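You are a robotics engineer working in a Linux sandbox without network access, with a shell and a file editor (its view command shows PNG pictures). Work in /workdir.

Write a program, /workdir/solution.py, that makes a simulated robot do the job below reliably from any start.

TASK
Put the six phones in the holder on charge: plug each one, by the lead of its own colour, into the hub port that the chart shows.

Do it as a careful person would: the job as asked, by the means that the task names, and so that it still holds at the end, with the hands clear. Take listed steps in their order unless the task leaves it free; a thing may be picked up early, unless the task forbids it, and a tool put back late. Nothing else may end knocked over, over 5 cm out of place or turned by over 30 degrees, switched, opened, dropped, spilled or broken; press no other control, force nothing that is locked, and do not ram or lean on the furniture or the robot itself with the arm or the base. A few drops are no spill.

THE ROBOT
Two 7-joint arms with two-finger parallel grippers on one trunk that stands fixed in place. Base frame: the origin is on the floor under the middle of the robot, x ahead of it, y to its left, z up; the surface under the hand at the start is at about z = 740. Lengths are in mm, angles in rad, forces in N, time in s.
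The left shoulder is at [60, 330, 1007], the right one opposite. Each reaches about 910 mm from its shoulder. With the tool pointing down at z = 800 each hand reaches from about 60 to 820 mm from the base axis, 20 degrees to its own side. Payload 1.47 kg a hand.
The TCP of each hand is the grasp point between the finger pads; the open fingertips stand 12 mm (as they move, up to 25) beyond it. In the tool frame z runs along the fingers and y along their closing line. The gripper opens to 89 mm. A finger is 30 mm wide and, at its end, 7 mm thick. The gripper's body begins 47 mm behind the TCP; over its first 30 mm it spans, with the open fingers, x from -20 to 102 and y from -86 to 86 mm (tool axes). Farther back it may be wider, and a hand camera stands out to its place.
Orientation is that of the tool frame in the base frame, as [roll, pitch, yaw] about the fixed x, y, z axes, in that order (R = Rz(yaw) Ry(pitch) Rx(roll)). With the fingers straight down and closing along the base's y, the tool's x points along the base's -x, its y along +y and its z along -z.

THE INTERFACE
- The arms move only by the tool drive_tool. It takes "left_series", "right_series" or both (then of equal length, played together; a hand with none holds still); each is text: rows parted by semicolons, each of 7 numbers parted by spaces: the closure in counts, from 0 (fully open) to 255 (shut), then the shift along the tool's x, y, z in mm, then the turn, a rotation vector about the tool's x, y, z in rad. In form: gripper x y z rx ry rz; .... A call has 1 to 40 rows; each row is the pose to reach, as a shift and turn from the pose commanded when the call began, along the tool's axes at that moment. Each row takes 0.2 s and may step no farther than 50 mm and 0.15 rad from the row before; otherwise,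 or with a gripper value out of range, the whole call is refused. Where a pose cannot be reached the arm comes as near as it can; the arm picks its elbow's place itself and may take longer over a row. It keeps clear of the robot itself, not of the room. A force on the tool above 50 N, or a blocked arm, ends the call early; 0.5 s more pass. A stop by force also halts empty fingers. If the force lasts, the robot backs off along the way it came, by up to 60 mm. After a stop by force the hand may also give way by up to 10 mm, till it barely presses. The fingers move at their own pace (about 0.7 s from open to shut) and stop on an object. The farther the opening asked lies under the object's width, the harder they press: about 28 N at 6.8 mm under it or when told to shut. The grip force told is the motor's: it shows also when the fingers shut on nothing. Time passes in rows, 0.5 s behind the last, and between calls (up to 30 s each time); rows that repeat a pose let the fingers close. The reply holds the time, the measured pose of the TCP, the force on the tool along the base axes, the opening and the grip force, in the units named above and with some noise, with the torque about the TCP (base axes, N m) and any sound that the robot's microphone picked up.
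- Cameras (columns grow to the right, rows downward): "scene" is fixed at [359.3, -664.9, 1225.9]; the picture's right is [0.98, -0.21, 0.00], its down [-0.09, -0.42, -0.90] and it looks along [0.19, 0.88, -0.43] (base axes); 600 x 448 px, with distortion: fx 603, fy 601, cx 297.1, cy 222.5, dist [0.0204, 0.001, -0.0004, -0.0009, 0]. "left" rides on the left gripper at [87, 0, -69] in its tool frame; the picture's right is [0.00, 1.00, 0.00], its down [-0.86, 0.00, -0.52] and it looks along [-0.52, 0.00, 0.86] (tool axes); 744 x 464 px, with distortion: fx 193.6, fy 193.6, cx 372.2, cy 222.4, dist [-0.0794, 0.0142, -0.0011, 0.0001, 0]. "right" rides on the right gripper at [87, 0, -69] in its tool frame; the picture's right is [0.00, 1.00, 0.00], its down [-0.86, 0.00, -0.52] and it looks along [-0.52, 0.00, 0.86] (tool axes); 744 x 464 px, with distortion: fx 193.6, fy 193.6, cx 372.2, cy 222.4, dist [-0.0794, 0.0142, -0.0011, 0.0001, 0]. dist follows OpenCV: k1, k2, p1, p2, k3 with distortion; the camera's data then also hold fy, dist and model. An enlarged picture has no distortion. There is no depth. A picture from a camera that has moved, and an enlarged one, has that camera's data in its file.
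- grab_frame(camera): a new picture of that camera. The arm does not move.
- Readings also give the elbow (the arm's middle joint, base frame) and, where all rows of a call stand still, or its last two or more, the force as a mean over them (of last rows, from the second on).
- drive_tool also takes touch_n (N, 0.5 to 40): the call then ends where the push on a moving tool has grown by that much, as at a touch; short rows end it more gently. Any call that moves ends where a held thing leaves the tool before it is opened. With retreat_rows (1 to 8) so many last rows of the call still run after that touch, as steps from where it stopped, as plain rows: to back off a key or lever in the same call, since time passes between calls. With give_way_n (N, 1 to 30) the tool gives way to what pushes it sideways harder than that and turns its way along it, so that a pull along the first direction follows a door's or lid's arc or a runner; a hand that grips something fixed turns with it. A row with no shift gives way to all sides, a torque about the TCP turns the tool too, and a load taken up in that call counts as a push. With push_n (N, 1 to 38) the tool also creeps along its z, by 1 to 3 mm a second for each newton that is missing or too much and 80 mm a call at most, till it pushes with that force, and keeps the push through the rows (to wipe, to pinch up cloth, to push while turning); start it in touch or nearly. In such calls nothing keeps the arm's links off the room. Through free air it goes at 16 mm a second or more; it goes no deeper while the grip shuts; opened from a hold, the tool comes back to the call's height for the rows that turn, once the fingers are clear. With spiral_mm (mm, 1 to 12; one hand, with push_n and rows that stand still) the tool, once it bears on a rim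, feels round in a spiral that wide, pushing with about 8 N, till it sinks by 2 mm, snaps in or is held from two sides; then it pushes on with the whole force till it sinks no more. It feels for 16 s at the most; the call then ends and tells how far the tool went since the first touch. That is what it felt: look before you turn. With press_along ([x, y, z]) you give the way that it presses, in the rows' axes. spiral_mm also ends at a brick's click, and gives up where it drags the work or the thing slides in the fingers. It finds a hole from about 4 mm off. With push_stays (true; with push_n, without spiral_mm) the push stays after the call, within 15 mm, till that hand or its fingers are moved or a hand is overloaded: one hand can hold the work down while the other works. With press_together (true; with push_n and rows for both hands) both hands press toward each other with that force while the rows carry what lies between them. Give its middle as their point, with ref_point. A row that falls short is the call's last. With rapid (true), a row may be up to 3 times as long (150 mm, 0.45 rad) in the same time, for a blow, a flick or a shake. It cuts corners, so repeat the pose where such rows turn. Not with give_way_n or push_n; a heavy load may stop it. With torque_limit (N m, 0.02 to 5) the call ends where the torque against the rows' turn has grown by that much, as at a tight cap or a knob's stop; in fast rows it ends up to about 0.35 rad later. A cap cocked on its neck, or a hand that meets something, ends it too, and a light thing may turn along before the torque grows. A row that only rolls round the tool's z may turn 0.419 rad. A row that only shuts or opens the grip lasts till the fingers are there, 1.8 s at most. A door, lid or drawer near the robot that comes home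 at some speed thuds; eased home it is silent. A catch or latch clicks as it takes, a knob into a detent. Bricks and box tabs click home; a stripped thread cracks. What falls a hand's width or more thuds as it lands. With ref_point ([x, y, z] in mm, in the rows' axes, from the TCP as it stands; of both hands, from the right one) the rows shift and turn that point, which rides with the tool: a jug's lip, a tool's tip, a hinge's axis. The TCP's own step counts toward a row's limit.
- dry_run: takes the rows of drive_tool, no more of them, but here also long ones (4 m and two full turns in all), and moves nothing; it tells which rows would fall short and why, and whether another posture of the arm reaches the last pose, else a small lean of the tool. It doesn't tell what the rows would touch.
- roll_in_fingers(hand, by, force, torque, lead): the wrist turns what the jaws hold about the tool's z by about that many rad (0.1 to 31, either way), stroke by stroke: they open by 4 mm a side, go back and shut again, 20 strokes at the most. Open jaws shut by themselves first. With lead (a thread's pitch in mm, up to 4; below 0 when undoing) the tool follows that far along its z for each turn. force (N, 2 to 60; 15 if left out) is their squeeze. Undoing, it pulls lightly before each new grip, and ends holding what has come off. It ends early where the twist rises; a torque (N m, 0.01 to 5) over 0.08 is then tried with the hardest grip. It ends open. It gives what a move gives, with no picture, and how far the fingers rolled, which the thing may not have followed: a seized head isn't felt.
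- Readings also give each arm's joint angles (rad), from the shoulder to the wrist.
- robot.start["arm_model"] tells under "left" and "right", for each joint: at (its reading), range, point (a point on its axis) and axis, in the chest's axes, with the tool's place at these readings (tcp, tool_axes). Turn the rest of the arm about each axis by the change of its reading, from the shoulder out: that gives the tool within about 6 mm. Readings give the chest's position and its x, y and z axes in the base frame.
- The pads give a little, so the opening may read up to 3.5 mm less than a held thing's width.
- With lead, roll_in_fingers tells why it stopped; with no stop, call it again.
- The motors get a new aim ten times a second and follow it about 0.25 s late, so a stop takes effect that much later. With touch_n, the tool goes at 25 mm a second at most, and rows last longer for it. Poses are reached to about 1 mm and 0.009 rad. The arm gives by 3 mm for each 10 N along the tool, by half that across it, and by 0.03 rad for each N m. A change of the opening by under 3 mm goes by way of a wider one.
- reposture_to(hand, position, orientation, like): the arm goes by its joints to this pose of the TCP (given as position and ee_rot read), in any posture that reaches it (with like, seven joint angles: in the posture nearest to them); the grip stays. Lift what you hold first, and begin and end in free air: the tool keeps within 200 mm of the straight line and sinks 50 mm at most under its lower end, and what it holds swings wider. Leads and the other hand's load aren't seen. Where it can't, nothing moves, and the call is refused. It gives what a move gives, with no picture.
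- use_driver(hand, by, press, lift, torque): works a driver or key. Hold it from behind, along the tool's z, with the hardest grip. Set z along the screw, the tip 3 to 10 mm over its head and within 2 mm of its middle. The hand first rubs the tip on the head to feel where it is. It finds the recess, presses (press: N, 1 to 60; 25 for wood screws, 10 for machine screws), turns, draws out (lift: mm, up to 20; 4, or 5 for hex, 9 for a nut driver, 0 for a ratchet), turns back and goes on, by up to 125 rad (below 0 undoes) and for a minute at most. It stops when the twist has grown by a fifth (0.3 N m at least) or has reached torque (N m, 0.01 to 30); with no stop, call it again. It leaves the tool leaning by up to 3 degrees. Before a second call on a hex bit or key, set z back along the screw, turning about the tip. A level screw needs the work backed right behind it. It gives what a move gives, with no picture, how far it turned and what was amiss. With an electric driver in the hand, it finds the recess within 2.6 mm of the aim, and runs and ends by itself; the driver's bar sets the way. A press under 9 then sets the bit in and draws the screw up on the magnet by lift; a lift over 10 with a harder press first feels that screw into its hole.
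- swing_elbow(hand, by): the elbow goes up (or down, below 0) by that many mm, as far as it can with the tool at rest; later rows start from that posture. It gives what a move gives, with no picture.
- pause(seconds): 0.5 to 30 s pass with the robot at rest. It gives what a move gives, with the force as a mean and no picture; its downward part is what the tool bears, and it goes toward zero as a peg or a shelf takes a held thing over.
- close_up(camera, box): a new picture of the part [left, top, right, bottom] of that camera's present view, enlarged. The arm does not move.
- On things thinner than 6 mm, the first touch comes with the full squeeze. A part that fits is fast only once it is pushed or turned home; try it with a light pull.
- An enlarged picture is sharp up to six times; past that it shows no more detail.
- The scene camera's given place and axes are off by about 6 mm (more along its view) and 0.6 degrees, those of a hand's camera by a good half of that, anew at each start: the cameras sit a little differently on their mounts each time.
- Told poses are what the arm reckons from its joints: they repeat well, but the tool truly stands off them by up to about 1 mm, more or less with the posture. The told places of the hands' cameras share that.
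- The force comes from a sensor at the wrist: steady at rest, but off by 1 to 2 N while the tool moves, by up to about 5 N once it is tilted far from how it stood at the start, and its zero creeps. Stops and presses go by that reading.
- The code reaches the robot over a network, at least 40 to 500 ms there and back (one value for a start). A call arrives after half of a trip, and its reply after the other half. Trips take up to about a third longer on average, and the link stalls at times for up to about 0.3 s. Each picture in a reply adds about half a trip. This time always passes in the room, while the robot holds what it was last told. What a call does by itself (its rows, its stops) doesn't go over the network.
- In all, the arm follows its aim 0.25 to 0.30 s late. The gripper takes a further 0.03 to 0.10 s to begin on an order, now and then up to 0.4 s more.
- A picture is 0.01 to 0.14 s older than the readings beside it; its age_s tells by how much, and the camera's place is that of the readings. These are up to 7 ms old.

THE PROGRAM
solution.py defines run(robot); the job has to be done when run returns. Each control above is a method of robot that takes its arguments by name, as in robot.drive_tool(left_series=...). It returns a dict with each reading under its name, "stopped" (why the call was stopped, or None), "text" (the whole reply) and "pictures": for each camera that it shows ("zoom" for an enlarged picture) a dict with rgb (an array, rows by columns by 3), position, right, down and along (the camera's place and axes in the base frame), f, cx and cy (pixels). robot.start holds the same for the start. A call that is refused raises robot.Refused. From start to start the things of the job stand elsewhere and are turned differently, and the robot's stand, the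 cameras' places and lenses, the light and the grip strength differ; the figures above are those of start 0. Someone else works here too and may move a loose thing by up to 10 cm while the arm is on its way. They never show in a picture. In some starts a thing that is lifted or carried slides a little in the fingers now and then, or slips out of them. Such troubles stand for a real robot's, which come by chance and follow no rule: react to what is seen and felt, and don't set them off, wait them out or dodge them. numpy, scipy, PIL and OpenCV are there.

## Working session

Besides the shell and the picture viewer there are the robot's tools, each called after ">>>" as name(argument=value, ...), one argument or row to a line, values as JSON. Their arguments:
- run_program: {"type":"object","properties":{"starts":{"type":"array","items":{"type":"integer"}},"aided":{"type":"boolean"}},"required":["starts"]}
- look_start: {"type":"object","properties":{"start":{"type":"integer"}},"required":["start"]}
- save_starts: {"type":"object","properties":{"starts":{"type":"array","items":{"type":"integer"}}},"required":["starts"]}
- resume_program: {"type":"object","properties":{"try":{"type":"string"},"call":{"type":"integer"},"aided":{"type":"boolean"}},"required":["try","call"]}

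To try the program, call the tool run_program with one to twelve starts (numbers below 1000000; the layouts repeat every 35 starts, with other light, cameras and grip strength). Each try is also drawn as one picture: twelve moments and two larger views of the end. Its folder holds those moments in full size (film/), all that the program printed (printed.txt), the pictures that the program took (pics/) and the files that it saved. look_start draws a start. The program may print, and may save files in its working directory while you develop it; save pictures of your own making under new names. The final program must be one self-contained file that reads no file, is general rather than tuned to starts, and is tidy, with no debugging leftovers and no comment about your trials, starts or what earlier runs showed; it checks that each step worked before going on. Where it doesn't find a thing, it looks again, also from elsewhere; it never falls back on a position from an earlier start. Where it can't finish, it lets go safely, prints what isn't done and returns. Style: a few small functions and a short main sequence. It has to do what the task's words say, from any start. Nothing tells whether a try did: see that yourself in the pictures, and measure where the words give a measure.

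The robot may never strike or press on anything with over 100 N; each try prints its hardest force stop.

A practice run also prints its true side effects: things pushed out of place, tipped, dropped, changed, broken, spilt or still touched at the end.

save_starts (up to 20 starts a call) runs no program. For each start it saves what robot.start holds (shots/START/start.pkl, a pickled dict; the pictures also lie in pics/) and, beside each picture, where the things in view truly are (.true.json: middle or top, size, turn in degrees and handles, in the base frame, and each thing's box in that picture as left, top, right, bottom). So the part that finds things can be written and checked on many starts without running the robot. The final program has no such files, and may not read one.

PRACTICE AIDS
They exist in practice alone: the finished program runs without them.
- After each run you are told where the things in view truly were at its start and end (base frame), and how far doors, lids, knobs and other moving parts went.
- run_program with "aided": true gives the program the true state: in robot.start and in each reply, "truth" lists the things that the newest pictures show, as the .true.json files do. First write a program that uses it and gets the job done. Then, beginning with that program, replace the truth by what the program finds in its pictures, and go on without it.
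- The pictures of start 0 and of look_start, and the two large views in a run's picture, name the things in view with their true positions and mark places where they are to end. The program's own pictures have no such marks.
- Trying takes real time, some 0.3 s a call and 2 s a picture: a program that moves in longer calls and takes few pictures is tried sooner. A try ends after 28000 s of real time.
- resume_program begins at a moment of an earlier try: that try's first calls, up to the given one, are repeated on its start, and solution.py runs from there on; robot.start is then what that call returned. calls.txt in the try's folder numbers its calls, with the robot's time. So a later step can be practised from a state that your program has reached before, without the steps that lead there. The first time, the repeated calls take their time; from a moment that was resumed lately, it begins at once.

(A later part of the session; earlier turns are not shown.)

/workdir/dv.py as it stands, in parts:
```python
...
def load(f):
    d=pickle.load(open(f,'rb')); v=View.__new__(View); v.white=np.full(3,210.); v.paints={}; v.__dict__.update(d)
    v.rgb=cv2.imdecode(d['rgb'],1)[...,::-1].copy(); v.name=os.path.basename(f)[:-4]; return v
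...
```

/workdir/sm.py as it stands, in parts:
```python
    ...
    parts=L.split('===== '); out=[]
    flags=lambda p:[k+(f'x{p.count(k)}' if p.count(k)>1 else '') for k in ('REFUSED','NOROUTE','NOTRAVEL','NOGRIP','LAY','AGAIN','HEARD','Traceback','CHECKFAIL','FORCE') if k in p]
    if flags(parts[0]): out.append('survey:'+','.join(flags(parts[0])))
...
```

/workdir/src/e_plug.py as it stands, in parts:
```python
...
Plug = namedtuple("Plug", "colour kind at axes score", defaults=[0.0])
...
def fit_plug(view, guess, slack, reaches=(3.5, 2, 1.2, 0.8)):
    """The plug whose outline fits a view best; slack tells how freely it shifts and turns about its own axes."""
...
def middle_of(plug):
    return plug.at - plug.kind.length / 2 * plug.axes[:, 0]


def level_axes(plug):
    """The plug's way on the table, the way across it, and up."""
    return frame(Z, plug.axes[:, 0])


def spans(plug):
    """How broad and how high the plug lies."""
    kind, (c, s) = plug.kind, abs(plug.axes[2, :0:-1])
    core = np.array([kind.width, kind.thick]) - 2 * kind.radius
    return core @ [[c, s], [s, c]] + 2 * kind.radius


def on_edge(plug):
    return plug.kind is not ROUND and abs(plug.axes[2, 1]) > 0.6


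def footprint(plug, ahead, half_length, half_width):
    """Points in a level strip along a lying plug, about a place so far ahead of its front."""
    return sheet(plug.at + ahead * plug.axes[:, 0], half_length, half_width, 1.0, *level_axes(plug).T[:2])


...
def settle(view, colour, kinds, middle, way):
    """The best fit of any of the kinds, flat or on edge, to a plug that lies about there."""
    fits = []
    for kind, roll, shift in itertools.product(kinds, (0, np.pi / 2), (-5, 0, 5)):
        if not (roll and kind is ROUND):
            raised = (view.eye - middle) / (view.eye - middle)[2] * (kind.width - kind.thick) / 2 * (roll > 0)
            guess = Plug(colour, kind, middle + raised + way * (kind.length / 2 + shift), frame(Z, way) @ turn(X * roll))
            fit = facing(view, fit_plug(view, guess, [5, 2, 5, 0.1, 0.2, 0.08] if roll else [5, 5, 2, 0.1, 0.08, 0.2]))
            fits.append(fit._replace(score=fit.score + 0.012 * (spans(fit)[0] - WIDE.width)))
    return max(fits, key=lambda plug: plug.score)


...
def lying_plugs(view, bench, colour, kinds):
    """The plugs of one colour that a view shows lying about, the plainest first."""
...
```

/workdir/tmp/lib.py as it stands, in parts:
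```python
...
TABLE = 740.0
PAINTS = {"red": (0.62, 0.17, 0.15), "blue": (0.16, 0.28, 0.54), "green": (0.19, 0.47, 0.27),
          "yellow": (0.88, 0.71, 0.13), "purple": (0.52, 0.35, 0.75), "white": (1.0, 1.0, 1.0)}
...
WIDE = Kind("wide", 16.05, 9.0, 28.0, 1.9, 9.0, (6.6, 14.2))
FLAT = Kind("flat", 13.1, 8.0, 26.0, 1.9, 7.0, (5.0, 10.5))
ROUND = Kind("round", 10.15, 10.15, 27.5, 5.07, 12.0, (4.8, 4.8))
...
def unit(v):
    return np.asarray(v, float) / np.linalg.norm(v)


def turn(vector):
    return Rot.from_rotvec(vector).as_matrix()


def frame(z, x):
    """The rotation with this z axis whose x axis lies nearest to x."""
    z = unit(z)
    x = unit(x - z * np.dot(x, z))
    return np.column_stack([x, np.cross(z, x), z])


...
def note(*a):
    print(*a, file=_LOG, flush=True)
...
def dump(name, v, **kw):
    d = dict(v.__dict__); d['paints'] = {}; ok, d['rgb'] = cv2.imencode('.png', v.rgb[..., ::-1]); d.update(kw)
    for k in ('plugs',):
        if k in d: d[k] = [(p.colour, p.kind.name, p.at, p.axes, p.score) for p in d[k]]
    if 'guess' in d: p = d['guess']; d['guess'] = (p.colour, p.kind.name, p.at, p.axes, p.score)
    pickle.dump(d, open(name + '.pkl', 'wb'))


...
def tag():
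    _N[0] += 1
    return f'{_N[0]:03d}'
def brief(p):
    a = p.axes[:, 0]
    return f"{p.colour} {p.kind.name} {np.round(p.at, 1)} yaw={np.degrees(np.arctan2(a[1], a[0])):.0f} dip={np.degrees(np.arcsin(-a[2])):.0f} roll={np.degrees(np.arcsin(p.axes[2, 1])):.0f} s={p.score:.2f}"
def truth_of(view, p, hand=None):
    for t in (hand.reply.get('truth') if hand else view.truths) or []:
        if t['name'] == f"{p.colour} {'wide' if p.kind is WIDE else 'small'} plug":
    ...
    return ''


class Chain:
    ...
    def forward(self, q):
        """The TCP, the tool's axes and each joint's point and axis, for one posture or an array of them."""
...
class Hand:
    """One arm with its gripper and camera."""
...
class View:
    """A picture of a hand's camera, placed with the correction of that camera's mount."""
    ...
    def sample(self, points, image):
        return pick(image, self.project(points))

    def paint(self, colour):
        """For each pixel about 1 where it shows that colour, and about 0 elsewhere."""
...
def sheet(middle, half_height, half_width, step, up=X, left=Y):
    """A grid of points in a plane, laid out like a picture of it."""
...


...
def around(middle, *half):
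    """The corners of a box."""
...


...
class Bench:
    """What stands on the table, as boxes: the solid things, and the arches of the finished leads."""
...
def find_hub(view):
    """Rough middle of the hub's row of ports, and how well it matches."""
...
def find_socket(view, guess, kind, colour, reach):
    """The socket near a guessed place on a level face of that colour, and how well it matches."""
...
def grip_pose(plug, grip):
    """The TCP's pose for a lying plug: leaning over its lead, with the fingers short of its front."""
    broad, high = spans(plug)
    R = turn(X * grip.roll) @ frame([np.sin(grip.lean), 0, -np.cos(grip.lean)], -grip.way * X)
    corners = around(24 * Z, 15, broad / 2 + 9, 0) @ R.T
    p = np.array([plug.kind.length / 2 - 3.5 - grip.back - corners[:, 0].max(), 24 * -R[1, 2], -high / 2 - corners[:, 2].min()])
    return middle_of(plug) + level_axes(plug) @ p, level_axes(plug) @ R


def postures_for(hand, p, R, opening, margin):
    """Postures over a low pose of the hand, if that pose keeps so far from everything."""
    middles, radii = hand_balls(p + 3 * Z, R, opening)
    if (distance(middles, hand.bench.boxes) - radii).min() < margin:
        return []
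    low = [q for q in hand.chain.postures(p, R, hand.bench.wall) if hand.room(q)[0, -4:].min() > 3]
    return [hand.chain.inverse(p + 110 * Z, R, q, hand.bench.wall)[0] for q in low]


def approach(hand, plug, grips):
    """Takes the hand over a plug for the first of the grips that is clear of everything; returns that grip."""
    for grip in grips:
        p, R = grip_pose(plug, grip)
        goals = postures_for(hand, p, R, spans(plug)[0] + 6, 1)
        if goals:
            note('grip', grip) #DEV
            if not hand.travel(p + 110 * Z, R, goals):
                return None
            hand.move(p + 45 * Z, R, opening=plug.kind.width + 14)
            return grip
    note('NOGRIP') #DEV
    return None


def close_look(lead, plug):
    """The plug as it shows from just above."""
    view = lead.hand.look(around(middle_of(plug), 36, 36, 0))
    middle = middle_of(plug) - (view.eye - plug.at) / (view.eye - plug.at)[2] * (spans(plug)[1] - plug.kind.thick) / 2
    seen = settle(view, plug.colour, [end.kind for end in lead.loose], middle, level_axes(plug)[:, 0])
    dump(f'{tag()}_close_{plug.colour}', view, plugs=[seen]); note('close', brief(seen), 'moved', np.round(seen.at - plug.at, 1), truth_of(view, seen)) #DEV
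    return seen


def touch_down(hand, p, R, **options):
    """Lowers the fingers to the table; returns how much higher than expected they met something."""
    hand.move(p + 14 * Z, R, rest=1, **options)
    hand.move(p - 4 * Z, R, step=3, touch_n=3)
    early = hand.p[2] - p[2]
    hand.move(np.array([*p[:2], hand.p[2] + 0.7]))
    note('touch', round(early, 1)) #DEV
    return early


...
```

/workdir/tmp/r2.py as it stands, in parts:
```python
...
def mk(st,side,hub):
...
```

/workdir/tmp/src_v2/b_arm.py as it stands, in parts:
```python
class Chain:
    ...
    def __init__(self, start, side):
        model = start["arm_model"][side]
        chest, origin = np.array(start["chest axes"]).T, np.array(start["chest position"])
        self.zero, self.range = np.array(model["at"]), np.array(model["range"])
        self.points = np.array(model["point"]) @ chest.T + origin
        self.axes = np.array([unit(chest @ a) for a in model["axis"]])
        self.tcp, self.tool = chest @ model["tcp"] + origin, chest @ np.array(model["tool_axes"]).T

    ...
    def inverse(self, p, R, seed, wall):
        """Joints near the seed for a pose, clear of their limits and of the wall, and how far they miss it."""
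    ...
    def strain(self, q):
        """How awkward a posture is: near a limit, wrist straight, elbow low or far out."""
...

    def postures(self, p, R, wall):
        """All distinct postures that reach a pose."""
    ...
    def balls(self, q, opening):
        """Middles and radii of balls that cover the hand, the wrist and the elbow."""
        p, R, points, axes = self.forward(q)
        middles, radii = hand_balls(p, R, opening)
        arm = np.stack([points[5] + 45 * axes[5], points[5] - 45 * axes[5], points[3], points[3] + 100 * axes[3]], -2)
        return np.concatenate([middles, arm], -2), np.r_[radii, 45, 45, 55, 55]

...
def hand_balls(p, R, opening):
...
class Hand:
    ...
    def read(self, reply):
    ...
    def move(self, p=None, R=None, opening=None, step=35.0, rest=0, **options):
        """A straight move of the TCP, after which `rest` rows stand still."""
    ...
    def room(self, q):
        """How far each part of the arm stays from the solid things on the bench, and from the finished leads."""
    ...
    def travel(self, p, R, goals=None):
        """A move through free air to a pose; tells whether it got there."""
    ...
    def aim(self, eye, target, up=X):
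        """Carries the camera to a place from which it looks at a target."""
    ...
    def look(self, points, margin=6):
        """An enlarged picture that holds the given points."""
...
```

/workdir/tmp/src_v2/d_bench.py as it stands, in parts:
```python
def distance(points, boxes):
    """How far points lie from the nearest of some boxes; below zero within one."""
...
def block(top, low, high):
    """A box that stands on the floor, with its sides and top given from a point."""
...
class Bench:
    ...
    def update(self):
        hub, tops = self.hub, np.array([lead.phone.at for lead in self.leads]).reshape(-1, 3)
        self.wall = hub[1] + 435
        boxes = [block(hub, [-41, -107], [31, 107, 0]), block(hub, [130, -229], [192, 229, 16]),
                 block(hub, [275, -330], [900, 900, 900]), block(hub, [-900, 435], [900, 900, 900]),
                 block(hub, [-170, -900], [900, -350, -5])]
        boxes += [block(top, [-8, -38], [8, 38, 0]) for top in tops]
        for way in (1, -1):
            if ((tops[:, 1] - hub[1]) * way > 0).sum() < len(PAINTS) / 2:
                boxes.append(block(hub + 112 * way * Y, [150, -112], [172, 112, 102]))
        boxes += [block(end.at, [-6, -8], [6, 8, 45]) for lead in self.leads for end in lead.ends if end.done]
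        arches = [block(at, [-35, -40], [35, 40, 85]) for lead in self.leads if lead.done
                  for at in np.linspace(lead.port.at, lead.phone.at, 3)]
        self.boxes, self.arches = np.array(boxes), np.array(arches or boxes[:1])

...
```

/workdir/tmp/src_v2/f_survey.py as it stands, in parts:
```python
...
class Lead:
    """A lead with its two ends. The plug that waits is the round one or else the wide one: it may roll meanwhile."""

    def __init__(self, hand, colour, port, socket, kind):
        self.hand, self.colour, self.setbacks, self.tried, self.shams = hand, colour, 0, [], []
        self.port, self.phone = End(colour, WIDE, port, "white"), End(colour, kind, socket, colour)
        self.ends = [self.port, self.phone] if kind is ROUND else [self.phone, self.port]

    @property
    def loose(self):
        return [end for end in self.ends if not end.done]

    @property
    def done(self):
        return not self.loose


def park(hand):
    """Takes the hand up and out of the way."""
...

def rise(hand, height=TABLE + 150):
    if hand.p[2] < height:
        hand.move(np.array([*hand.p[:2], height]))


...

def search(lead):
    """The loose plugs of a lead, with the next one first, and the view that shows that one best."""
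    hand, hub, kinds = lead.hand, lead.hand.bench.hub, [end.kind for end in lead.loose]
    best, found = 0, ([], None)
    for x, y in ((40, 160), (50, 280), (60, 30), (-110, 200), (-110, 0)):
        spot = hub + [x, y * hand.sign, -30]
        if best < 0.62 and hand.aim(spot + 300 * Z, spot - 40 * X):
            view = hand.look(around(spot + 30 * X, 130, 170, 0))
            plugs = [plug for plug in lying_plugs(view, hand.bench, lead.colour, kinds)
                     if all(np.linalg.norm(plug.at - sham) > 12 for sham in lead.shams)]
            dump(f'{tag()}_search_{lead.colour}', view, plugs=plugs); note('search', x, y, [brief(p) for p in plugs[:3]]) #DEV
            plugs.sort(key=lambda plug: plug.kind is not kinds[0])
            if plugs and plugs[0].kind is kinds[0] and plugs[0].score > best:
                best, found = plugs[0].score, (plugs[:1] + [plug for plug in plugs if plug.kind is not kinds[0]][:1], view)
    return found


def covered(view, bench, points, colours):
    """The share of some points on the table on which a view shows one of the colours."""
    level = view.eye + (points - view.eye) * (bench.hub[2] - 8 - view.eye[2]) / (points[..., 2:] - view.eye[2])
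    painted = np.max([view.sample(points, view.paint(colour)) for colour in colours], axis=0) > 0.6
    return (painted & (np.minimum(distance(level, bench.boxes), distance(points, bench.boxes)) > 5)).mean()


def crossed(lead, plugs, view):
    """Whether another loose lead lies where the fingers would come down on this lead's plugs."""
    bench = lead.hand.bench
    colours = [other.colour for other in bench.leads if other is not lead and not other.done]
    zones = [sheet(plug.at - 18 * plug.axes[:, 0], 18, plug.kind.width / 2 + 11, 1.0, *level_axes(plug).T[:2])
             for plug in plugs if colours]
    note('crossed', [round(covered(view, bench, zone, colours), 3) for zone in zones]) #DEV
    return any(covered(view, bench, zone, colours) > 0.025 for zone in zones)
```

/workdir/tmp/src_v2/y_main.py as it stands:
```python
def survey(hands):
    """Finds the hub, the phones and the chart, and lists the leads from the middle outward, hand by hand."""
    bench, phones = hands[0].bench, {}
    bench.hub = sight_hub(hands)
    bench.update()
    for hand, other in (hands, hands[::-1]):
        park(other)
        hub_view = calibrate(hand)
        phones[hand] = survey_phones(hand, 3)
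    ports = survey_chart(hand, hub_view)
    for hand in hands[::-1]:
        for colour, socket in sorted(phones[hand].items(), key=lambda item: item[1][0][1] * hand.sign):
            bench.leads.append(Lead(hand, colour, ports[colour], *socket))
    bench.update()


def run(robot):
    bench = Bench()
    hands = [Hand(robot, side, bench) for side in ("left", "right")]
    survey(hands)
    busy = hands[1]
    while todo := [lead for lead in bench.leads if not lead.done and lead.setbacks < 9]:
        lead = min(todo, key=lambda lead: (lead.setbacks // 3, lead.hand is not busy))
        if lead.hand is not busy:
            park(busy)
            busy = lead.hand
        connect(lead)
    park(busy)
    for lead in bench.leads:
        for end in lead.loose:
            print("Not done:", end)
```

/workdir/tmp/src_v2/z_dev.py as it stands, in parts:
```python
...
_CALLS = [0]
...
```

View /workdir/tmp/a.png

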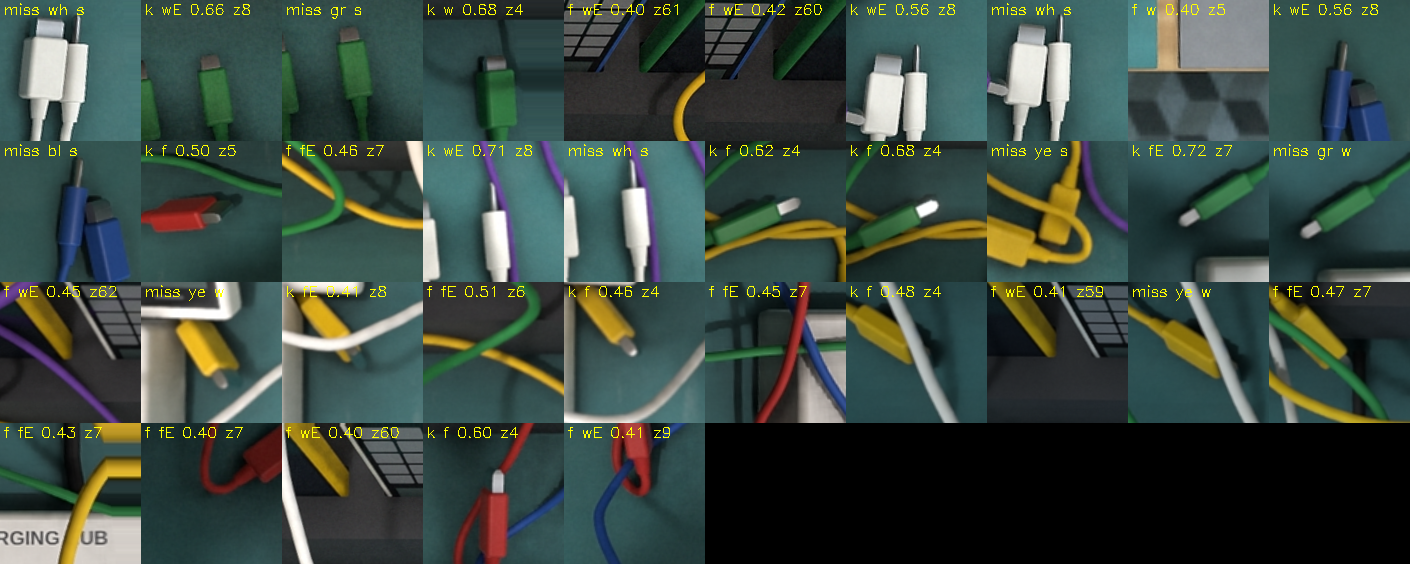

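```bash
cd /workdir && python3 - <<'E'
p='src/e_plug.py'; s=open(p).read()
s=s.replace("fit.score + 0.012 * (spans(fit)[0] - WIDE.width)","fit.score + 0.008 * (spans(fit)[0] - WIDE.width) - 0.05 * (roll > 0)")
open(p,'w').write(s)

p='src/b_arm.py'; s=open(p).read()
s=s.replace("""        self.points = np.array(model["point"])""","""        self.range[3] = 0.75, 2.9  # The elbow is kept from being stretched out or folded up.
        self.points = np.array(model["point"])""")
s=s.replace("""        arm = np.stack([points[5] + 45 * axes[5], points[5] - 45 * axes[5], points[3], points[3] + 100 * axes[3]], -2)
        return np.concatenate([middles, arm], -2), np.r_[radii, 45, 45, 55, 55]""",
"""        arm = [points[5] + 45 * axes[5], points[5] - 45 * axes[5], (points[3] + 2 * points[5]) / 3,
               points[3], points[3] + 100 * axes[3]]
        return np.concatenate([middles, np.stack(arm, -2)], -2), np.r_[radii, 45, 45, 55, 55, 55]""")
open(p,'w').write(s)

p='src/d_bench.py'; s=open(p).read()
s=s.replace("[-170, -900], [900, -350, -5])","[-170, -900], [900, -385, -5])")
s=s.replace("""        boxes += [block(end.at, [-6, -8], [6, 8, 45]) for lead in self.leads for end in lead.ends if end.done]
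""","""        for end in (end for lead in self.leads for end in lead.ends if end.done):
            boxes += [block(end.at, [-5, -8], [5, 8, 36]), block(end.at, [-2, -2], [2, 2, 75])]
""")
open(p,'w').write(s)

p='src/f_survey.py'; s=open(p).read()
s=s.replace('''"""A lead with its two ends. The plug that waits is the round one or else the wide one: it may roll meanwhile."""''','''"""A lead with its two ends, the hub's first, and the hand that serves it."""''')
s=s.replace("self.ends = [self.port, self.phone] if kind is ROUND else [self.phone, self.port]","self.ends = [self.port, self.phone]")
s=s.replace("def rise(hand, height=TABLE + 150):","def rise(hand, height=TABLE + 175):")
s=s.replace("hand.move(np.array([*hand.p[:2], height]))","hand.move(np.array([*hand.p[:2], height]), step=25)")
a=s.index('def search(lead)')
s=s[:a]+'''def search(lead):
    """The loose plugs of a lead, with the next one first, and the view that shows that one best."""
    hand, hub, kinds = lead.hand, lead.hand.bench.hub, [end.kind for end in lead.loose]
    best, found = 0, ([], None)
    for x, y in ((40, 160), (70, 290), (70, 30), (-70, 220), (-70, 20)):
        spot = hub + [x, y * hand.sign, -30]
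        if best < 0.55 and hand.aim(spot + 300 * Z, spot - 40 * X):
            view = hand.look(around(spot + 30 * X, 130, 170, 0))
            plugs = [plug for plug in lying_plugs(view, hand.bench, lead.colour, kinds)
                     if all(np.linalg.norm(plug.at - sham) > 12 for sham in lead.shams)]
            dump(f'{tag()}_search_{lead.colour}', view, plugs=plugs); note('search', x, y, [brief(p) for p in plugs[:3]]) #DEV
            plugs = [plug for kind in kinds for plug in [plug for plug in plugs if plug.kind is kind][:1]]
            if plugs and plugs[0].score - 0.3 * (plugs[0].kind is not kinds[0]) > best:
                best, found = plugs[0].score - 0.3 * (plugs[0].kind is not kinds[0]), (plugs, view)
    return found


def covered(view, bench, points, colours):
    """The share of some points on the table on which a view shows one of the colours."""
    level = view.eye + (points - view.eye) * (bench.hub[2] - 8 - view.eye[2]) / (points[..., 2:] - view.eye[2])
    painted = np.max([view.sample(points, view.paint(colour)) for colour in colours], axis=0) > 0.6
    return (painted & (np.minimum(distance(level, bench.boxes), distance(points, bench.boxes)) > 5)).mean()


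def crossed(lead, plugs, view):
    """Whether another loose lead lies across this lead's plugs."""
    bench = lead.hand.bench
    colours = [other.colour for other in bench.leads if other is not lead and not other.done]
    zones = [footprint(plug, -18, 20, plug.kind.width / 2 + 3) for plug in plugs if colours]
    note('crossed', [round(float(covered(view, bench, zone, colours)), 3) for zone in zones]) #DEV
    return any(covered(view, bench, zone, colours) > 0.03 for zone in zones)


'''
open(p,'w').write(s)
E
cat > src/g_pick.py <<'E'
# A grip: how far back from the plug's body, the camera over the lead (1) or over the tip (-1), its lean and roll.
Grip = namedtuple("Grip", "back way lean roll")
ROLLS = (0, 0.12, -0.12, 0.24, -0.24)
FLAT_GRIPS = [Grip(0, 1, lean, roll) for roll in ROLLS for lean in (0.21, 0.32, 0.45)]
EDGE_GRIPS = [Grip(0, 1, lean, roll) for lean in (0.6, 0.45, 0.21) for roll in ROLLS]
TURNED_GRIPS = [Grip(0, -1, lean, roll) for roll in ROLLS for lean in (0, 0.25)]
NECK_GRIPS = [Grip(back, way, lean, roll) for back in (27, 50) for roll in ROLLS for way in (1, -1) for lean in (0, 0.25)]
CLIMB = 150 * Z


def grip_pose(plug, grip):
    """The TCP's pose for a lying plug: leaning over its lead, with the fingers short of its front."""
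    R = turn(X * grip.roll) @ frame([np.sin(grip.lean), 0, -np.cos(grip.lean)], -grip.way * X)
    corners = around(24 * Z, 15, gap(plug, grip) / 2 + 6, 0) @ R.T
    p = [plug.kind.length / 2 - 3.5 - grip.back - corners[:, 0].max(), 24 * -R[1, 2], -spans(plug)[1] / 2 - corners[:, 2].min()]
    return middle_of(plug) + level_axes(plug) @ p, level_axes(plug) @ R


def gap(plug, grip):
    """How far the fingers are open when they come down."""
    return 12 if grip.back else spans(plug)[0] + 6


def postures_for(hand, p, R, opening, margin):
    """Postures over a low pose of the hand, if that pose keeps so far from everything."""
    middles, radii = hand_balls(p + np.outer([3, 30, 60, 90], Z), R, opening)
    if (distance(middles, hand.bench.boxes) - radii).min() < margin:
        return []
    low = [q for q in hand.chain.postures(p, R, hand.bench.wall) if hand.room(q)[0, -5:].min() > 3]
    high = [hand.chain.inverse(p + CLIMB, R, q, hand.bench.wall) for q in low]
    return [q for q, miss in high if miss < 3]


def approach(hand, plug, grips):
    """Takes the hand over a plug for the first of the grips that is clear of everything; returns that grip."""
    failures = 0
    for grip in grips:
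        p, R = grip_pose(plug, grip)
        goals = postures_for(hand, p, R, gap(plug, grip), 1)
        if goals and hand.travel(p + CLIMB, R, goals):
            note('grip', grip) #DEV
            hand.move(p + 45 * Z, R, step=30)
            return grip
        failures += bool(goals)
        if failures == 3:
            break
    note('NOGRIP') #DEV
    return None


def close_look(lead, plug):
    """The plug as it shows from just above."""
    view = lead.hand.look(around(middle_of(plug), 36, 36, 0))
    middle = middle_of(plug) - (view.eye - plug.at) / (view.eye - plug.at)[2] * (spans(plug)[1] - plug.kind.thick) / 2
    seen = settle(view, plug.colour, [end.kind for end in lead.loose], middle, level_axes(plug)[:, 0])
    dump(f'{tag()}_close_{plug.colour}', view, plugs=[seen]); note('close', brief(seen), 'moved', np.round(seen.at - plug.at, 1), truth_of(view, seen)) #DEV
    return seen


def touch_down(hand, p, R, opening=None):
    """Lowers the fingers to the table; returns how much higher than expected they met something."""
    hand.move(p + 16 * Z, R, opening, step=20, rest=1)
    hand.move(p - 4 * Z, R, step=3, touch_n=3)
    early = hand.p[2] - p[2]
    hand.move(np.array([*p[:2], hand.p[2] + 0.7]))
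    note('touch', round(early, 1)) #DEV
    return early


def reach_for(lead, plug, by_neck):
    """Brings the hand over a plug, anew if it lies otherwise than it seemed; returns the plug and the grip for it."""
    for _ in range(3):
        grips = NECK_GRIPS if by_neck else (EDGE_GRIPS if on_edge(plug) else FLAT_GRIPS) + TURNED_GRIPS + NECK_GRIPS
        grip = approach(lead.hand, plug, grips)
        if grip is None:
            break
        first, plug = plug, close_look(lead, plug)
        if plug.score < 0.3:
            lead.shams.append(first.at)
            break
        near = np.linalg.norm(plug.at - first.at) < 12 and plug.axes[:, 0] @ first.axes[:, 0] > 0.9
        if near and (on_edge(plug) == on_edge(first) or by_neck):
            return plug, grip
        rise(lead.hand)
    return plug, None


def grasp(hand, plug, grip):
    """Closes the fingers on a plug; returns it in the tool's frame if they hold it squarely."""
    early = touch_down(hand, *grip_pose(plug, grip), gap(plug, grip))
    at, way = (hand.R.T @ v * [1, 0, 1] for v in (plug.at - hand.p, plug.axes[:, 0]))
    hand.move(opening=0, rest=1)
    note('width', hand.width) #DEV
    if early < 4.5 and grip.back == 0 and grip.way > 0:
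        for size, thickness in ((plug.kind.width, np.cross(way, Y)), (plug.kind.thick, Y)):
            if -1.0 < hand.width - size < 0.6:
                return plug._replace(at=at, axes=frame(thickness, way))
    return None


def resting_places(lead, plug, others, view):
    """Poses on the table for a plug, the best first: near, clear of other things, and not tried before."""
    bench = lead.hand.bench
    colours = [colour for colour in PAINTS if colour != lead.colour]
    anchor = next((end.at for end in lead.ends if end.done), plug.at)
    heading = np.arctan2(*plug.axes[1::-1, 0])

    def cost(place):
        middle = middle_of(place)
        moved = np.linalg.norm(middle - middle_of(plug)) / 60 + np.linalg.norm(place.axes[:, 0] - plug.axes[:, 0])
        cluttered = covered(view, bench, footprint(place, -18, 28, 24), colours)
        crowded = sum(max(0, 32 - np.linalg.norm(middle - at)) for at in lead.tried + [middle_of(p) for p in others])
        taut = max(0, np.linalg.norm(middle - anchor) - 290)
        return moved + 30 * cluttered + crowded / 10 + taut / 20 + 2 * (distance(middle, bench.arches) < 15)

    spots = sheet(np.array([*bench.hub[:2] + [80, 40 * lead.hand.sign], TABLE + 4]), 120, 280, 20.0).reshape(-1, 3)
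    spots = spots[(distance(spots, bench.boxes) > 30) & ((spots[:, 1] - bench.hub[1]) * lead.hand.sign > -60)]
    ways = [turn(Z * angle) for angle in (heading, np.clip(heading, -0.6, 0.6))]
    return sorted((plug._replace(at=spot + 13 * axes[:, 0], axes=axes) for spot in spots for axes in ways), key=cost)


def lay_down(lead, plug, grip, others, view):
    """Puts what the hand holds down where it can be gripped well; a plug that is held on edge is tipped over."""
    hand = lead.hand
    tipped = grip.back == 0 and plug.kind is not ROUND and hand.width < plug.kind.thick + 1
    lead.tried += [] if tipped and lead.setbacks < 2 else [middle_of(plug)]
    grip = grip._replace(roll=grip.roll + 0.6 * (-1) ** lead.setbacks if tipped else 0)
    failures = 0
    for place in resting_places(lead, plug, others, view)[:80]:
        p, R = grip_pose(place, grip)
        handy = postures_for(hand, *grip_pose(place, FLAT_GRIPS[0]), 30, 5)
        goals = handy and postures_for(hand, p, R, hand.width + 8, 5)
        if goals and hand.travel(p + 70 * Z, R, [hand.chain.inverse(p + 70 * Z, R, q, hand.bench.wall)[0] for q in goals]):
            note('LAY', np.round(place.at - hand.bench.hub), np.round(place.axes[:2, 0], 2), grip) #DEV
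            touch_down(hand, p, R)
            return
        failures += bool(goals)
        if failures == 3:
            break
    note('NOLAY') #DEV
    p, R = grip_pose(plug, grip._replace(roll=0))
    if hand.travel(p + CLIMB, R):
        touch_down(hand, p, R)


E
cat > src/h_seat.py <<'E'
def in_hand(hand, held):
    """The held plug as the camera shows it now, in the tool's frame; None if it is gone or cocked."""
    across = abs(held.axes[1]) > 0.7
    if abs(hand.width - across @ [0, held.kind.width, held.kind.thick]) > 1.3:
        return None
    guess = held._replace(at=hand.p + hand.R @ held.at, axes=hand.R @ held.axes)
    view = hand.look(around(middle_of(guess), 12, 12, 22))
    slack = np.r_[np.where(across, 1, [4, 2, 2]), np.where(across, 0.1, 0.02)]
    fits = [fit_plug(view, guess._replace(at=guess.at + shift * guess.axes[:, 0]), slack) for shift in (0, -5, 5)]
    seen = max(fits, key=lambda plug: plug.score)
    dump(f'{tag()}_held_{held.colour}', view, plugs=[seen], guess=guess); note('held', round(seen.score, 2), 'moved', np.round(guess.axes.T @ (seen.at - guess.at), 1), np.round(Rot.from_matrix(guess.axes.T @ seen.axes).as_rotvec(), 3), truth_of(view, seen)) #DEV
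    return seen._replace(at=hand.R.T @ (seen.at - hand.p), axes=hand.R.T @ seen.axes) if seen.score > 0.5 else held


def over(hand, held, tip):
    """The TCP's pose that holds the plug upright with its tip at a point."""
    R = turn(Z * hand.bench.heading) @ frame(-X, -Z) @ held.axes.T
    return tip - R @ (held.at + held.kind.tip * held.axes[:, 0]), R


def backward(R):
    """The level way from the fingers to the wrist."""
    return -unit(R[:, 2] * [1, 1, 0])


def carry(hand, held, end):
    """Brings a held plug before its socket, either way round; returns it as it is then meant to go in."""
    options = [held, held._replace(axes=held.axes * [1, -1, -1])]
    for held in sorted(options, key=lambda held: -backward(over(hand, held, end.at)[1]) @ [-2, hand.sign, 0]):
        home, R = over(hand, held, end.at - held.kind.tip * Z)
        p = home + 55 * backward(R) + 70 * Z
        low = [q for q in hand.chain.postures(home, R, hand.bench.wall) if hand.room(q)[0].min() > -4]
        goals = [q for q, miss in (hand.chain.inverse(p, R, q, hand.bench.wall) for q in low) if miss < 3]
        if goals and hand.travel(p, R, goals):
            return held
    note('NOCARRY') #DEV
    return None


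def depth(hand, held, end):
    """How far the plug's tip is below the rim of its socket."""
    return (end.at - hand.p - hand.R @ (held.at + held.kind.tip * held.axes[:, 0]))[2]


def press(hand, force, **options):
    """Pushes the held plug down; tells whether it snapped in."""
    hand.move(push_n=force, press_along=(hand.R.T @ -Z).tolist(), **options)
    note('  press', force, hand.heard, [v for k, v in hand.reply.items() if 'first touch' in k], (hand.stopped or '')[30:90]) #DEV
    return "snap" in hand.heard


def regrip(hand, higher):
    """Takes hold of a standing plug anew, somewhat higher."""
    place = hand.p + higher * Z
    hand.move(opening=hand.width + 5, rest=1)
    for _ in range(2):
        hand.move(place)
    hand.move(opening=0, rest=1)


def holds(hand):
    """Whether the plug withstands a light pull."""
    start = hand.p
    hand.move(start + 9 * Z, step=1.5, touch_n=4)
    note('pull', hand.p - start, hand.force, bool(hand.stopped)) #DEV
    return bool(hand.stopped)


def push_home(hand, end, held):
    """Feels for the socket under the plug and pushes it in, with a new grip if need be; tells whether it sits."""
    snapped = press(hand, 18, rest=2, spiral_mm=4)
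    note('SEAT', end, round(depth(hand, held, end), 1), hand.heard, [v for k, v in hand.reply.items() if 'first touch' in k], (hand.stopped or '')[30:90]) #DEV
    if snapped or depth(hand, held, end) < 3.5:
        return snapped
    regrip(hand, 4)
    note('AGAIN', hand.width) #DEV
    if press(hand, 24, rest=10):
        return True
    regrip(hand, 0)
    return holds(hand)


def seat(hand, end, held):
    """Plugs in a plug that is held before its socket, if that socket shows free; tells whether it sits."""
    for detour in (0 * X, 45 * Y * hand.sign, -45 * Y * hand.sign):
        if detour.any():
            hand.move(*over(hand, held, end.at + 30 * Z), step=10)
            hand.move(*over(hand, held, end.at + 110 * Z + detour), step=25)
        hand.move(*over(hand, held, end.at + 58 * Z), step=25)
        held = in_hand(hand, held)
        if held is None:
            return False
        hand.move(*over(hand, held, end.at + 16 * Z), step=20, rest=1)
        view = hand.look(around(end.at + 15 * Z, 10, 14, 20))
        at, score = find_socket(view, end.at, end.kind, end.face, 4)
        dump(f'{tag()}_socket_{held.colour}', view, socket=at); note('socket', np.round(at - end.at, 1), round(score, 2), 'HIDDEN' * (score < 0.75)) #DEV
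        if score > 0.75:
            end.at = at
            for height in (4, 2):
                hand.move(*over(hand, held, end.at + height * Z))
            sits = push_home(hand, end, held)
            dump(f'{tag()}_seated_{held.colour}', hand.look(around(end.at + 15 * Z, 10, 14, 20))); note(truth_of(view, held, hand)) #DEV
            if sits:
                return True
    hand.move(*over(hand, held, end.at + 58 * Z), step=10)
    return False


def let_go(hand):
    """Opens the fingers and draws them off a seated plug."""
    hand.move(opening=hand.width + 6, rest=1)
    hand.move(hand.p + 16 * Z, step=8)
    hand.move(hand.p + 70 * backward(hand.R) + 25 * Z, step=15)


def plug_in(lead, plugs, view):
    """Picks up a lead's plug and plugs it in; else lays it down so that it lies better for the next try."""
    hand, end = lead.hand, lead.loose[0]
    plug, grip = reach_for(lead, plugs[0], lead.blocked)
    if grip is None:
        return
    held = grasp(hand, plug, grip)
    lead.blocked = hand.width < 2 and not lead.blocked
    if hand.width >= 2:
        rise(hand, hand.p[2] + (CLIMB[2] if held else 40))
        held = held and plug.kind is end.kind and carry(hand, held, end)
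        end.done = bool(held) and seat(hand, end, held)
    if end.done:
        let_go(hand)
        hand.bench.update()
    elif hand.width >= 2:
        lay_down(lead, plug, grip, plugs[1:], view)
        hand.move(opening=hand.width + 10, rest=1)
        hand.move(hand.p - 30 * hand.R[:, 2], step=15)


def connect(lead):
    """One try at plugging in the next end of a lead."""
    hand, end = lead.hand, lead.loose[0]
    note('=====', end, lead.setbacks, hand.reply['t'], 'call', _CALLS[0]) #DEV
    plugs, view = search(lead)
    if not plugs:
        lead.setbacks += 3
        lead.shams.clear()
    elif lead.setbacks == 0 and len(lead.loose) == 2 and crossed(lead, plugs, view):
        lead.setbacks += 3
    else:
        plug_in(lead, plugs, view)
        lead.setbacks += not end.done
        rise(hand)
        hand.move(opening=30)
        dump(f'{tag()}_scene', View(hand.robot.grab_frame(camera='scene')['pictures']['scene'], hand)) #DEV


E
python3 - <<'E'
p='/workdir/src/f_survey.py'; s=open(p).read()
s=s.replace("self.hand, self.colour, self.setbacks, self.tried, self.shams = hand, colour, 0, [], []","self.hand, self.colour, self.setbacks, self.blocked, self.tried, self.shams = hand, colour, 0, False, [], []")
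open(p,'w').write(s)
p='/workdir/src/y_main.py'; s=open(p).read()
s=s.replace("""    survey(hands)
""","""    survey(hands)
    for hand in hands:
        hand.move(opening=30)
""")
s=s.replace("lead.setbacks < 9","lead.setbacks < 7")
s=s.replace("""    park(busy)
    for lead""","""    for x, y, z, tx, tz in ((-130, 0, 200, 0, 15), (-90, 110, 240, 160, 110), (-90, -110, 240, 160, 110)): #DEV
        if busy.aim(bench.hub + [x, y, z], bench.hub + [tx, y, tz]): dump(f'{tag()}_final', busy.look(around(bench.hub + [tx, y, tz], 10, 110, 40)), ends=[(e.colour, e.kind.name, e.at, e.done) for l in bench.leads for e in l.ends]) #DEV
    park(busy)
    for lead""")
open(p,'w').write(s)
p='/workdir/sm.py'; s=open(p).read()
s=s.replace("'CHECKFAIL','FORCE'","'NOCARRY','NOLAY','HIDDEN','passed its limit','Grip(back=27','Grip(back=50','way=-1','lean=0.6'")
open(p,'w').write(s)
E
./mk.sh; export PYTHONPATH=$PYTHONPATH:/workdir:/workdir/tmp; cat > tmp/r4.py <<'E'
from r2 import *
def held_of(kind,g,edge):
    pl=Plug('x',kind,np.array([600,0,740+(kind.width if edge else kind.thick)/2]),turn(X*np.pi/2*edge)); p,R=grip_pose(pl,g); way=R.T@X
    return pl._replace(at=R.T@(pl.at-p)*[1,0,1],axes=frame(Y if edge else np.cross(way,Y),way))
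order=['yellow','white','purple','green','blue','red']
for hub in ([545,30,775],[545,130,775],[395,130,775],[395,30,775]):
  out=[]
  for c in order:
    h=mk(8,'right' if order.index(c)<3 else 'left',hub); L={l.colour:l for l in h.bench.leads}
    for d in order[:order.index(c)]:
        for e in L[d].ends: e.done=True
    for e in L[c].ends:
      h.bench.update(); r=''
      for edge,g in ((0,FLAT_GRIPS[0]),(1,EDGE_GRIPS[0]),(1,EDGE_GRIPS[5])):
        if edge and e.kind is not FLAT: continue
        h.width=e.kind.thick if edge else e.kind.width; held=held_of(e.kind,g,edge); got=[]
        h.travel=lambda p,R,goals: got.append((backward(R).round(),min([(h.chain.strain(q),h.room(q)[0].min()) for q in goals]))) or True
        ok=carry(h,held,e)
        r+=' -' if not ok else f" {'xy'[int(abs(got[0][0][1]))]}{int(got[0][0].sum()):+d}:{got[0][1][0]:.1f}/{got[0][1][1]:.0f}"
      out.append(c[0]+e.kind.name[0]+r); e.done=True
  print(hub,' | '.join(out))
E
timeout 500 python3 tmp/r4.py
```

```text
[545, 30, 775] yw x-1:0.1/76 | yf x-1:0.0/90 y-1:0.0/55 y-1:0.0/55 | ww x-1:1.4/76 | wr x-1:0.0/65 | pw x-1:0.6/57 | pf x-1:0.0/83 y-1:0.0/55 y-1:0.0/55 | gw x-1:0.2/57 | gf x-1:0.0/79 y+1:0.0/19 y+1:0.0/19 | bw x-1:1.6/48 | br x-1:0.0/65 | rw x-1:1.2/49 | rf x-1:0.0/63 - -
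[545, 130, 775] yw x-1:0.0/76 | yf x-1:0.0/90 y-1:0.0/55 y-1:0.0/55 | ww x-1:0.1/76 | wr x-1:0.0/65 | pw x-1:0.1/57 | pf x-1:0.0/83 y-1:0.0/55 y-1:0.0/55 | gw x-1:1.5/48 | gf x-1:0.0/79 y+1:0.0/26 y+1:0.0/20 | bw x-1:9.9/39 | br x-1:0.0/65 | rw x-1:8.0/57 | rf x-1:0.2/83 - -
[395, 130, 775] yw x-1:0.0/76 | yf x-1:0.0/90 y-1:0.0/55 y-1:0.0/55 | ww x-1:0.4/76 | wr x-1:0.0/65 | pw x-1:0.2/57 | pf x-1:0.0/83 y-1:0.0/55 y-1:0.0/55 | gw - | gf x-1:4.4/79 y+1:0.0/55 y+1:0.0/44 | bw - | br x-1:7.6/20 | rw - | rf x-1:13.0/83 y-1:0.0/18 -
[395, 30, 775] yw x-1:0.3/76 | yf x-1:0.0/90 y-1:0.0/55 y-1:0.0/55 | ww x-1:5.1/76 | wr x-1:0.4/65 | pw x-1:2.7/57 | pf x-1:3.8/83 y-1:0.0/55 y-1:0.0/55 | gw x-1:2.2/57 | gf x-1:0.1/79 y+1:0.1/17 y+1:0.1/18 | bw - | br x-1:2.9/65 | rw x-1:7.5/57 | rf x-1:6.2/83 y-1:0.0/18 -
```

```bash
cd /workdir && export PYTHONPATH=$PYTHONPATH:/workdir:/workdir/tmp; cat > tmp/r5.py <<'E'
from r2 import *
import json,collections
C=collections.defaultdict(list)
for s in range(35):
    st=pickle.load(open(f'shots/{s}/start.pkl','rb')); b=Bench(); hs=[Hand(type('R',(),{'start':st})(),sd,b) for sd in('left','right')]
    hub,sc=max((find_hub(View(h.lens,h)) for h in hs),key=lambda f:f[1]); C[(int(round((hub[0]-395)/50)*50+395),int(round((hub[1]-30)/50)*50+30))].append(s)
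print(dict(sorted(C.items())))
def held_of(kind,g):
    pl=Plug('x',kind,np.array([600,0,744.5]),np.eye(3)); p,R=grip_pose(pl,g); return pl._replace(at=R.T@(pl.at-p),axes=R.T)
rng=np.random.default_rng(0)
h=mk(8,'left',[395,130,775]); h.width=16; ch=h.chain; ch.range[3]=-.05,3.3
for lean in (0.21,0.45):
  for py in (85,51,-17):
    p,R=over(h,held_of(WIDE,Grip(0,1,lean,0)),h.bench.hub+[0,py,-9]); S=[]
    for k in range(60):
        seed=rng.uniform([-2.7,-1.7,-2.7,2,-2.7,-1.3,-2.7],[2.7,1.7,2.7,2.7,2.7,2,2.7]); q,m=ch.inverse(p,R,seed,h.bench.wall)
        if m<2.5 and (q>ch.range[:,0]+.12).all() and (q<ch.range[:,1]-.12).all() and h.room(q)[0].min()>0: S.append(q)
    S.sort(key=lambda q:q[3]); print(lean,py,len(S))
    for q in S[:12:3]: P_=ch.forward(q)[2]; print('   ',q,'elbow',P_[3].round(),'wrist',P_[5].round(),round(ch.strain(q),1))
E
timeout 500 python3 tmp/r5.py; grep -h "push_n': 18" runs/01[345]_start*/log.txt | grep " move l" | sed 's/.* p=\(\[[^]]*\]\).*q=\(\[[^]]*\]\).*/\1 \2/' | sort | head -8
```

```text
{(395, 80): [14], (495, 80): [2, 9, 12, 13, 15, 17, 24, 25, 29], (495, 130): [26], (545, 30): [1, 3, 4, 5, 6, 7, 8, 10, 11, 16, 18, 19, 20, 21, 22, 23, 28, 31, 32, 33, 34], (545, 80): [27], (545, 130): [0, 30]}
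0.21 85 22
    [ 2.67  1.39 -1.03  2.84 -2.15  0.23 -2.14] elbow [-180.  156. 1034.] wrist [140. 151. 890.] 3.1
    [ 2.1   1.39 -0.42  2.95  1.12 -0.93  1.29] elbow [ -70.   63. 1012.] wrist [127. 288. 829.] 2.3
    [ 2.24  1.45 -0.44  2.97  1.09 -0.8   1.39] elbow [-107.   84.  996.] wrist [129. 290. 836.] 3.4
    [-0.73 -1.51  2.69  3.01  1.   -0.66  1.55] elbow [-144.  115.  977.] wrist [131. 291. 848.] 6.8
0.21 51 14
    [ 2.32  0.73 -1.02  2.89 -1.94  0.82 -2.78] elbow [ -53.  141. 1208.] wrist [146. 154. 919.] 1.4
    [-0.45 -1.56  2.53  3.01  0.68 -0.38  1.78] elbow [-191.  175.  968.] wrist [135. 255. 865.] 7.3
    [-0.38  0.78  1.03  3.03 -2.57  1.98  2.77] elbow [ 285.  371. 1197.] wrist [146. 209. 919.] 2.3
    [-0.24 -1.75  2.21  3.03 -0.49 -0.36  2.71] elbow [-205.  223.  924.] wrist [146. 213. 917.] 13.5
0.21 -17 16
    [ 2.69  1.68 -1.08  2.44 -2.77 -0.17 -1.45] elbow [-179.  162.  951.] wrist [130.  38. 841.] 11.7
    [-0.43 -1.67  1.97  2.51 -2.33 -0.16 -1.97] elbow [-182.  165.  957.] wrist [138.  43. 879.] 10.8
    [-0.44 -1.51  1.91  2.68 -1.67 -0.01 -2.76] elbow [-185.  161. 1008.] wrist [146.  85. 919.] 13.4
    [ 2.7   1.48 -1.23  2.68 -1.68  0.02 -2.77] elbow [-183.  159. 1015.] wrist [146.  86. 919.] 12.7
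0.45 85 26
    [ 2.8   1.53 -0.82  2.84  2.79  0.24 -0.54] elbow [-204.  194.  984.] wrist [121. 176. 851.] 8.1
    [-0.33 -1.54  2.34  2.85  2.76  0.24 -0.49] elbow [-206.  199.  979.] wrist [120. 179. 849.] 7.6
    [-0.66 -0.6   1.64  2.97 -2.37  0.58 -2.76] elbow [ -40.  185. 1247.] wrist [180. 187. 973.] 2.0
    [-0.66 -0.59  1.64  2.97 -2.37  0.58 -2.77] elbow [ -39.  186. 1248.] wrist [180. 188. 974.] 2.1
0.45 51 33
    [ 2.57  1.19 -1.22  2.75 -2.77  0.14 -1.84] elbow [-147.  137. 1099.] wrist [158. 108. 928.] 5.5
    [ 2.72  1.46 -0.93  2.75  2.76  0.14 -0.66] elbow [-191.  171. 1008.] wrist [123. 134. 856.] 7.8
    [-0.42 -1.46  2.21  2.75  2.76  0.14 -0.65] elbow [-192.  171. 1007.] wrist [123. 135. 856.] 8.1
    [-0.64 -0.84  1.75  2.85 -2.33  0.36 -2.61] elbow [ -89.  156. 1197.] wrist [178. 143. 969.] 0.7
0.45 -17 34
    [ 2.59  1.36 -1.04  2.54  2.76 -0.03 -0.85] elbow [-164.  137. 1042.] wrist [127.  56. 864.] 10.3
    [-0.56 -1.36  2.1   2.54  2.76 -0.03 -0.84] elbow [-164.  137. 1042.] wrist [127.  56. 864.] 10.9
    [ 2.54  1.23 -1.28  2.55 -2.63 -0.02 -2.03] elbow [-143.  128. 1090.] wrist [164.  45. 940.] 9.6
    [-0.5  -1.41  2.17  2.59  2.43  0.01 -0.41] elbow [-177.  151. 1024.] wrist [119.  82. 847.] 11.9
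[516.8 115.4 798.2] [ 1.62  1.25 -0.69  2.45  0.91 -0.97  0.76]
[516.9  14.  797. ] [ 1.68  1.27 -0.65  2.09  1.31 -0.82  0.29]
[517.8 181.2 795.5] [ 1.21  1.22 -0.5   2.47  0.8  -1.4   0.68]
[518.3 113.3 795.7] [ 1.14  1.08 -0.31  2.34  0.89 -1.36  0.38]
[518.6 116.2 797.3] [ 1.63  1.3  -0.71  2.44  0.9  -0.98  0.79]
[518.9 215.3 795. ] [ 1.27  1.31 -0.64  2.56  0.69 -1.38  0.88]
[519.1 215.6 796. ] [ 1.27  1.29 -0.65  2.57  0.66 -1.37  0.89]
[519.6 115.5 797.1] [ 1.62  1.26 -0.71  2.46  0.86 -0.97  0.78]
```

```bash
cd /workdir && export PYTHONPATH=$PYTHONPATH:/workdir:/workdir/tmp
sed -i 's/self.range\[3\] = 0.75, 2.9 /self.range[3] = 0.75, 3.08 /' src/b_arm.py; sed -i 's/for hub in (.*):/for hub in ([545,130,775],[495,130,775],[495,80,775],[395,80,775]):/' tmp/r4.py; sed -i 's/h.room(q)\[0\].min()) for q in goals/q[3]) for q in goals/; s/{got\[0\]\[1\]\[1\]:.0f}/{got[0][1][1]:.2f}/' tmp/r4.py; timeout 500 python3 tmp/r4.py
```

```text
[545, 130, 775] yw x-1:0.0/1.92 | yf x-1:0.0/1.36 y-1:0.0/1.18 y-1:0.0/1.22 | ww x-1:0.1/2.30 | wr x-1:0.0/1.77 | pw x-1:0.1/2.16 | pf x-1:0.0/2.07 y-1:0.0/1.29 y-1:0.0/1.30 | gw x-1:1.4/2.78 | gf x-1:0.0/2.36 y+1:0.0/1.20 y+1:0.0/1.20 | bw x-1:4.8/2.93 | br x-1:0.0/2.47 | rw x-1:3.5/2.87 | rf x-1:0.0/2.53 - -
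[495, 130, 775] yw x-1:0.0/1.99 | yf x-1:0.0/1.91 y-1:0.0/1.48 y-1:0.0/1.51 | ww x-1:0.1/2.37 | wr x-1:0.0/1.92 | pw x-1:0.1/2.24 | pf x-1:0.0/2.21 y-1:0.0/1.57 y-1:0.0/1.58 | gw x-1:2.0/2.80 | gf x-1:0.0/2.52 y+1:0.0/1.50 y+1:0.0/1.50 | bw x-1:8.8/3.07 | br x-1:0.0/2.63 | rw x-1:6.7/3.00 | rf x-1:0.2/2.70 y-1:0.4/1.12 -
[495, 80, 775] yw x-1:0.0/2.17 | yf x-1:0.0/1.82 y-1:0.0/1.53 y-1:0.0/1.56 | ww x-1:0.6/2.51 | wr x-1:0.0/2.12 | pw x-1:0.2/2.42 | pf x-1:0.0/2.37 y-1:0.0/1.55 y-1:0.0/1.56 | gw x-1:1.2/2.69 | gf x-1:0.0/2.40 y+1:0.0/1.54 y+1:0.0/1.54 | bw x-1:5.7/2.97 | br x-1:0.0/2.56 | rw x-1:2.4/2.81 | rf x-1:0.1/2.67 y-1:4.0/0.87 -
[395, 80, 775] yw x-1:0.1/2.25 | yf x-1:0.0/2.29 y-1:0.0/1.97 y-1:0.0/1.99 | ww x-1:1.1/2.60 | wr x-1:0.0/2.50 | pw x-1:0.7/2.48 | pf x-1:0.1/2.62 y-1:0.0/1.99 y-1:0.0/2.00 | gw x-1:2.3/2.80 | gf x-1:0.1/2.65 y+1:0.0/1.99 y+1:0.0/1.99 | bw - | br x-1:2.1/2.86 | rw x-1:7.1/3.01 | rf x-1:5.2/2.89 y-1:0.0/1.46 -
```

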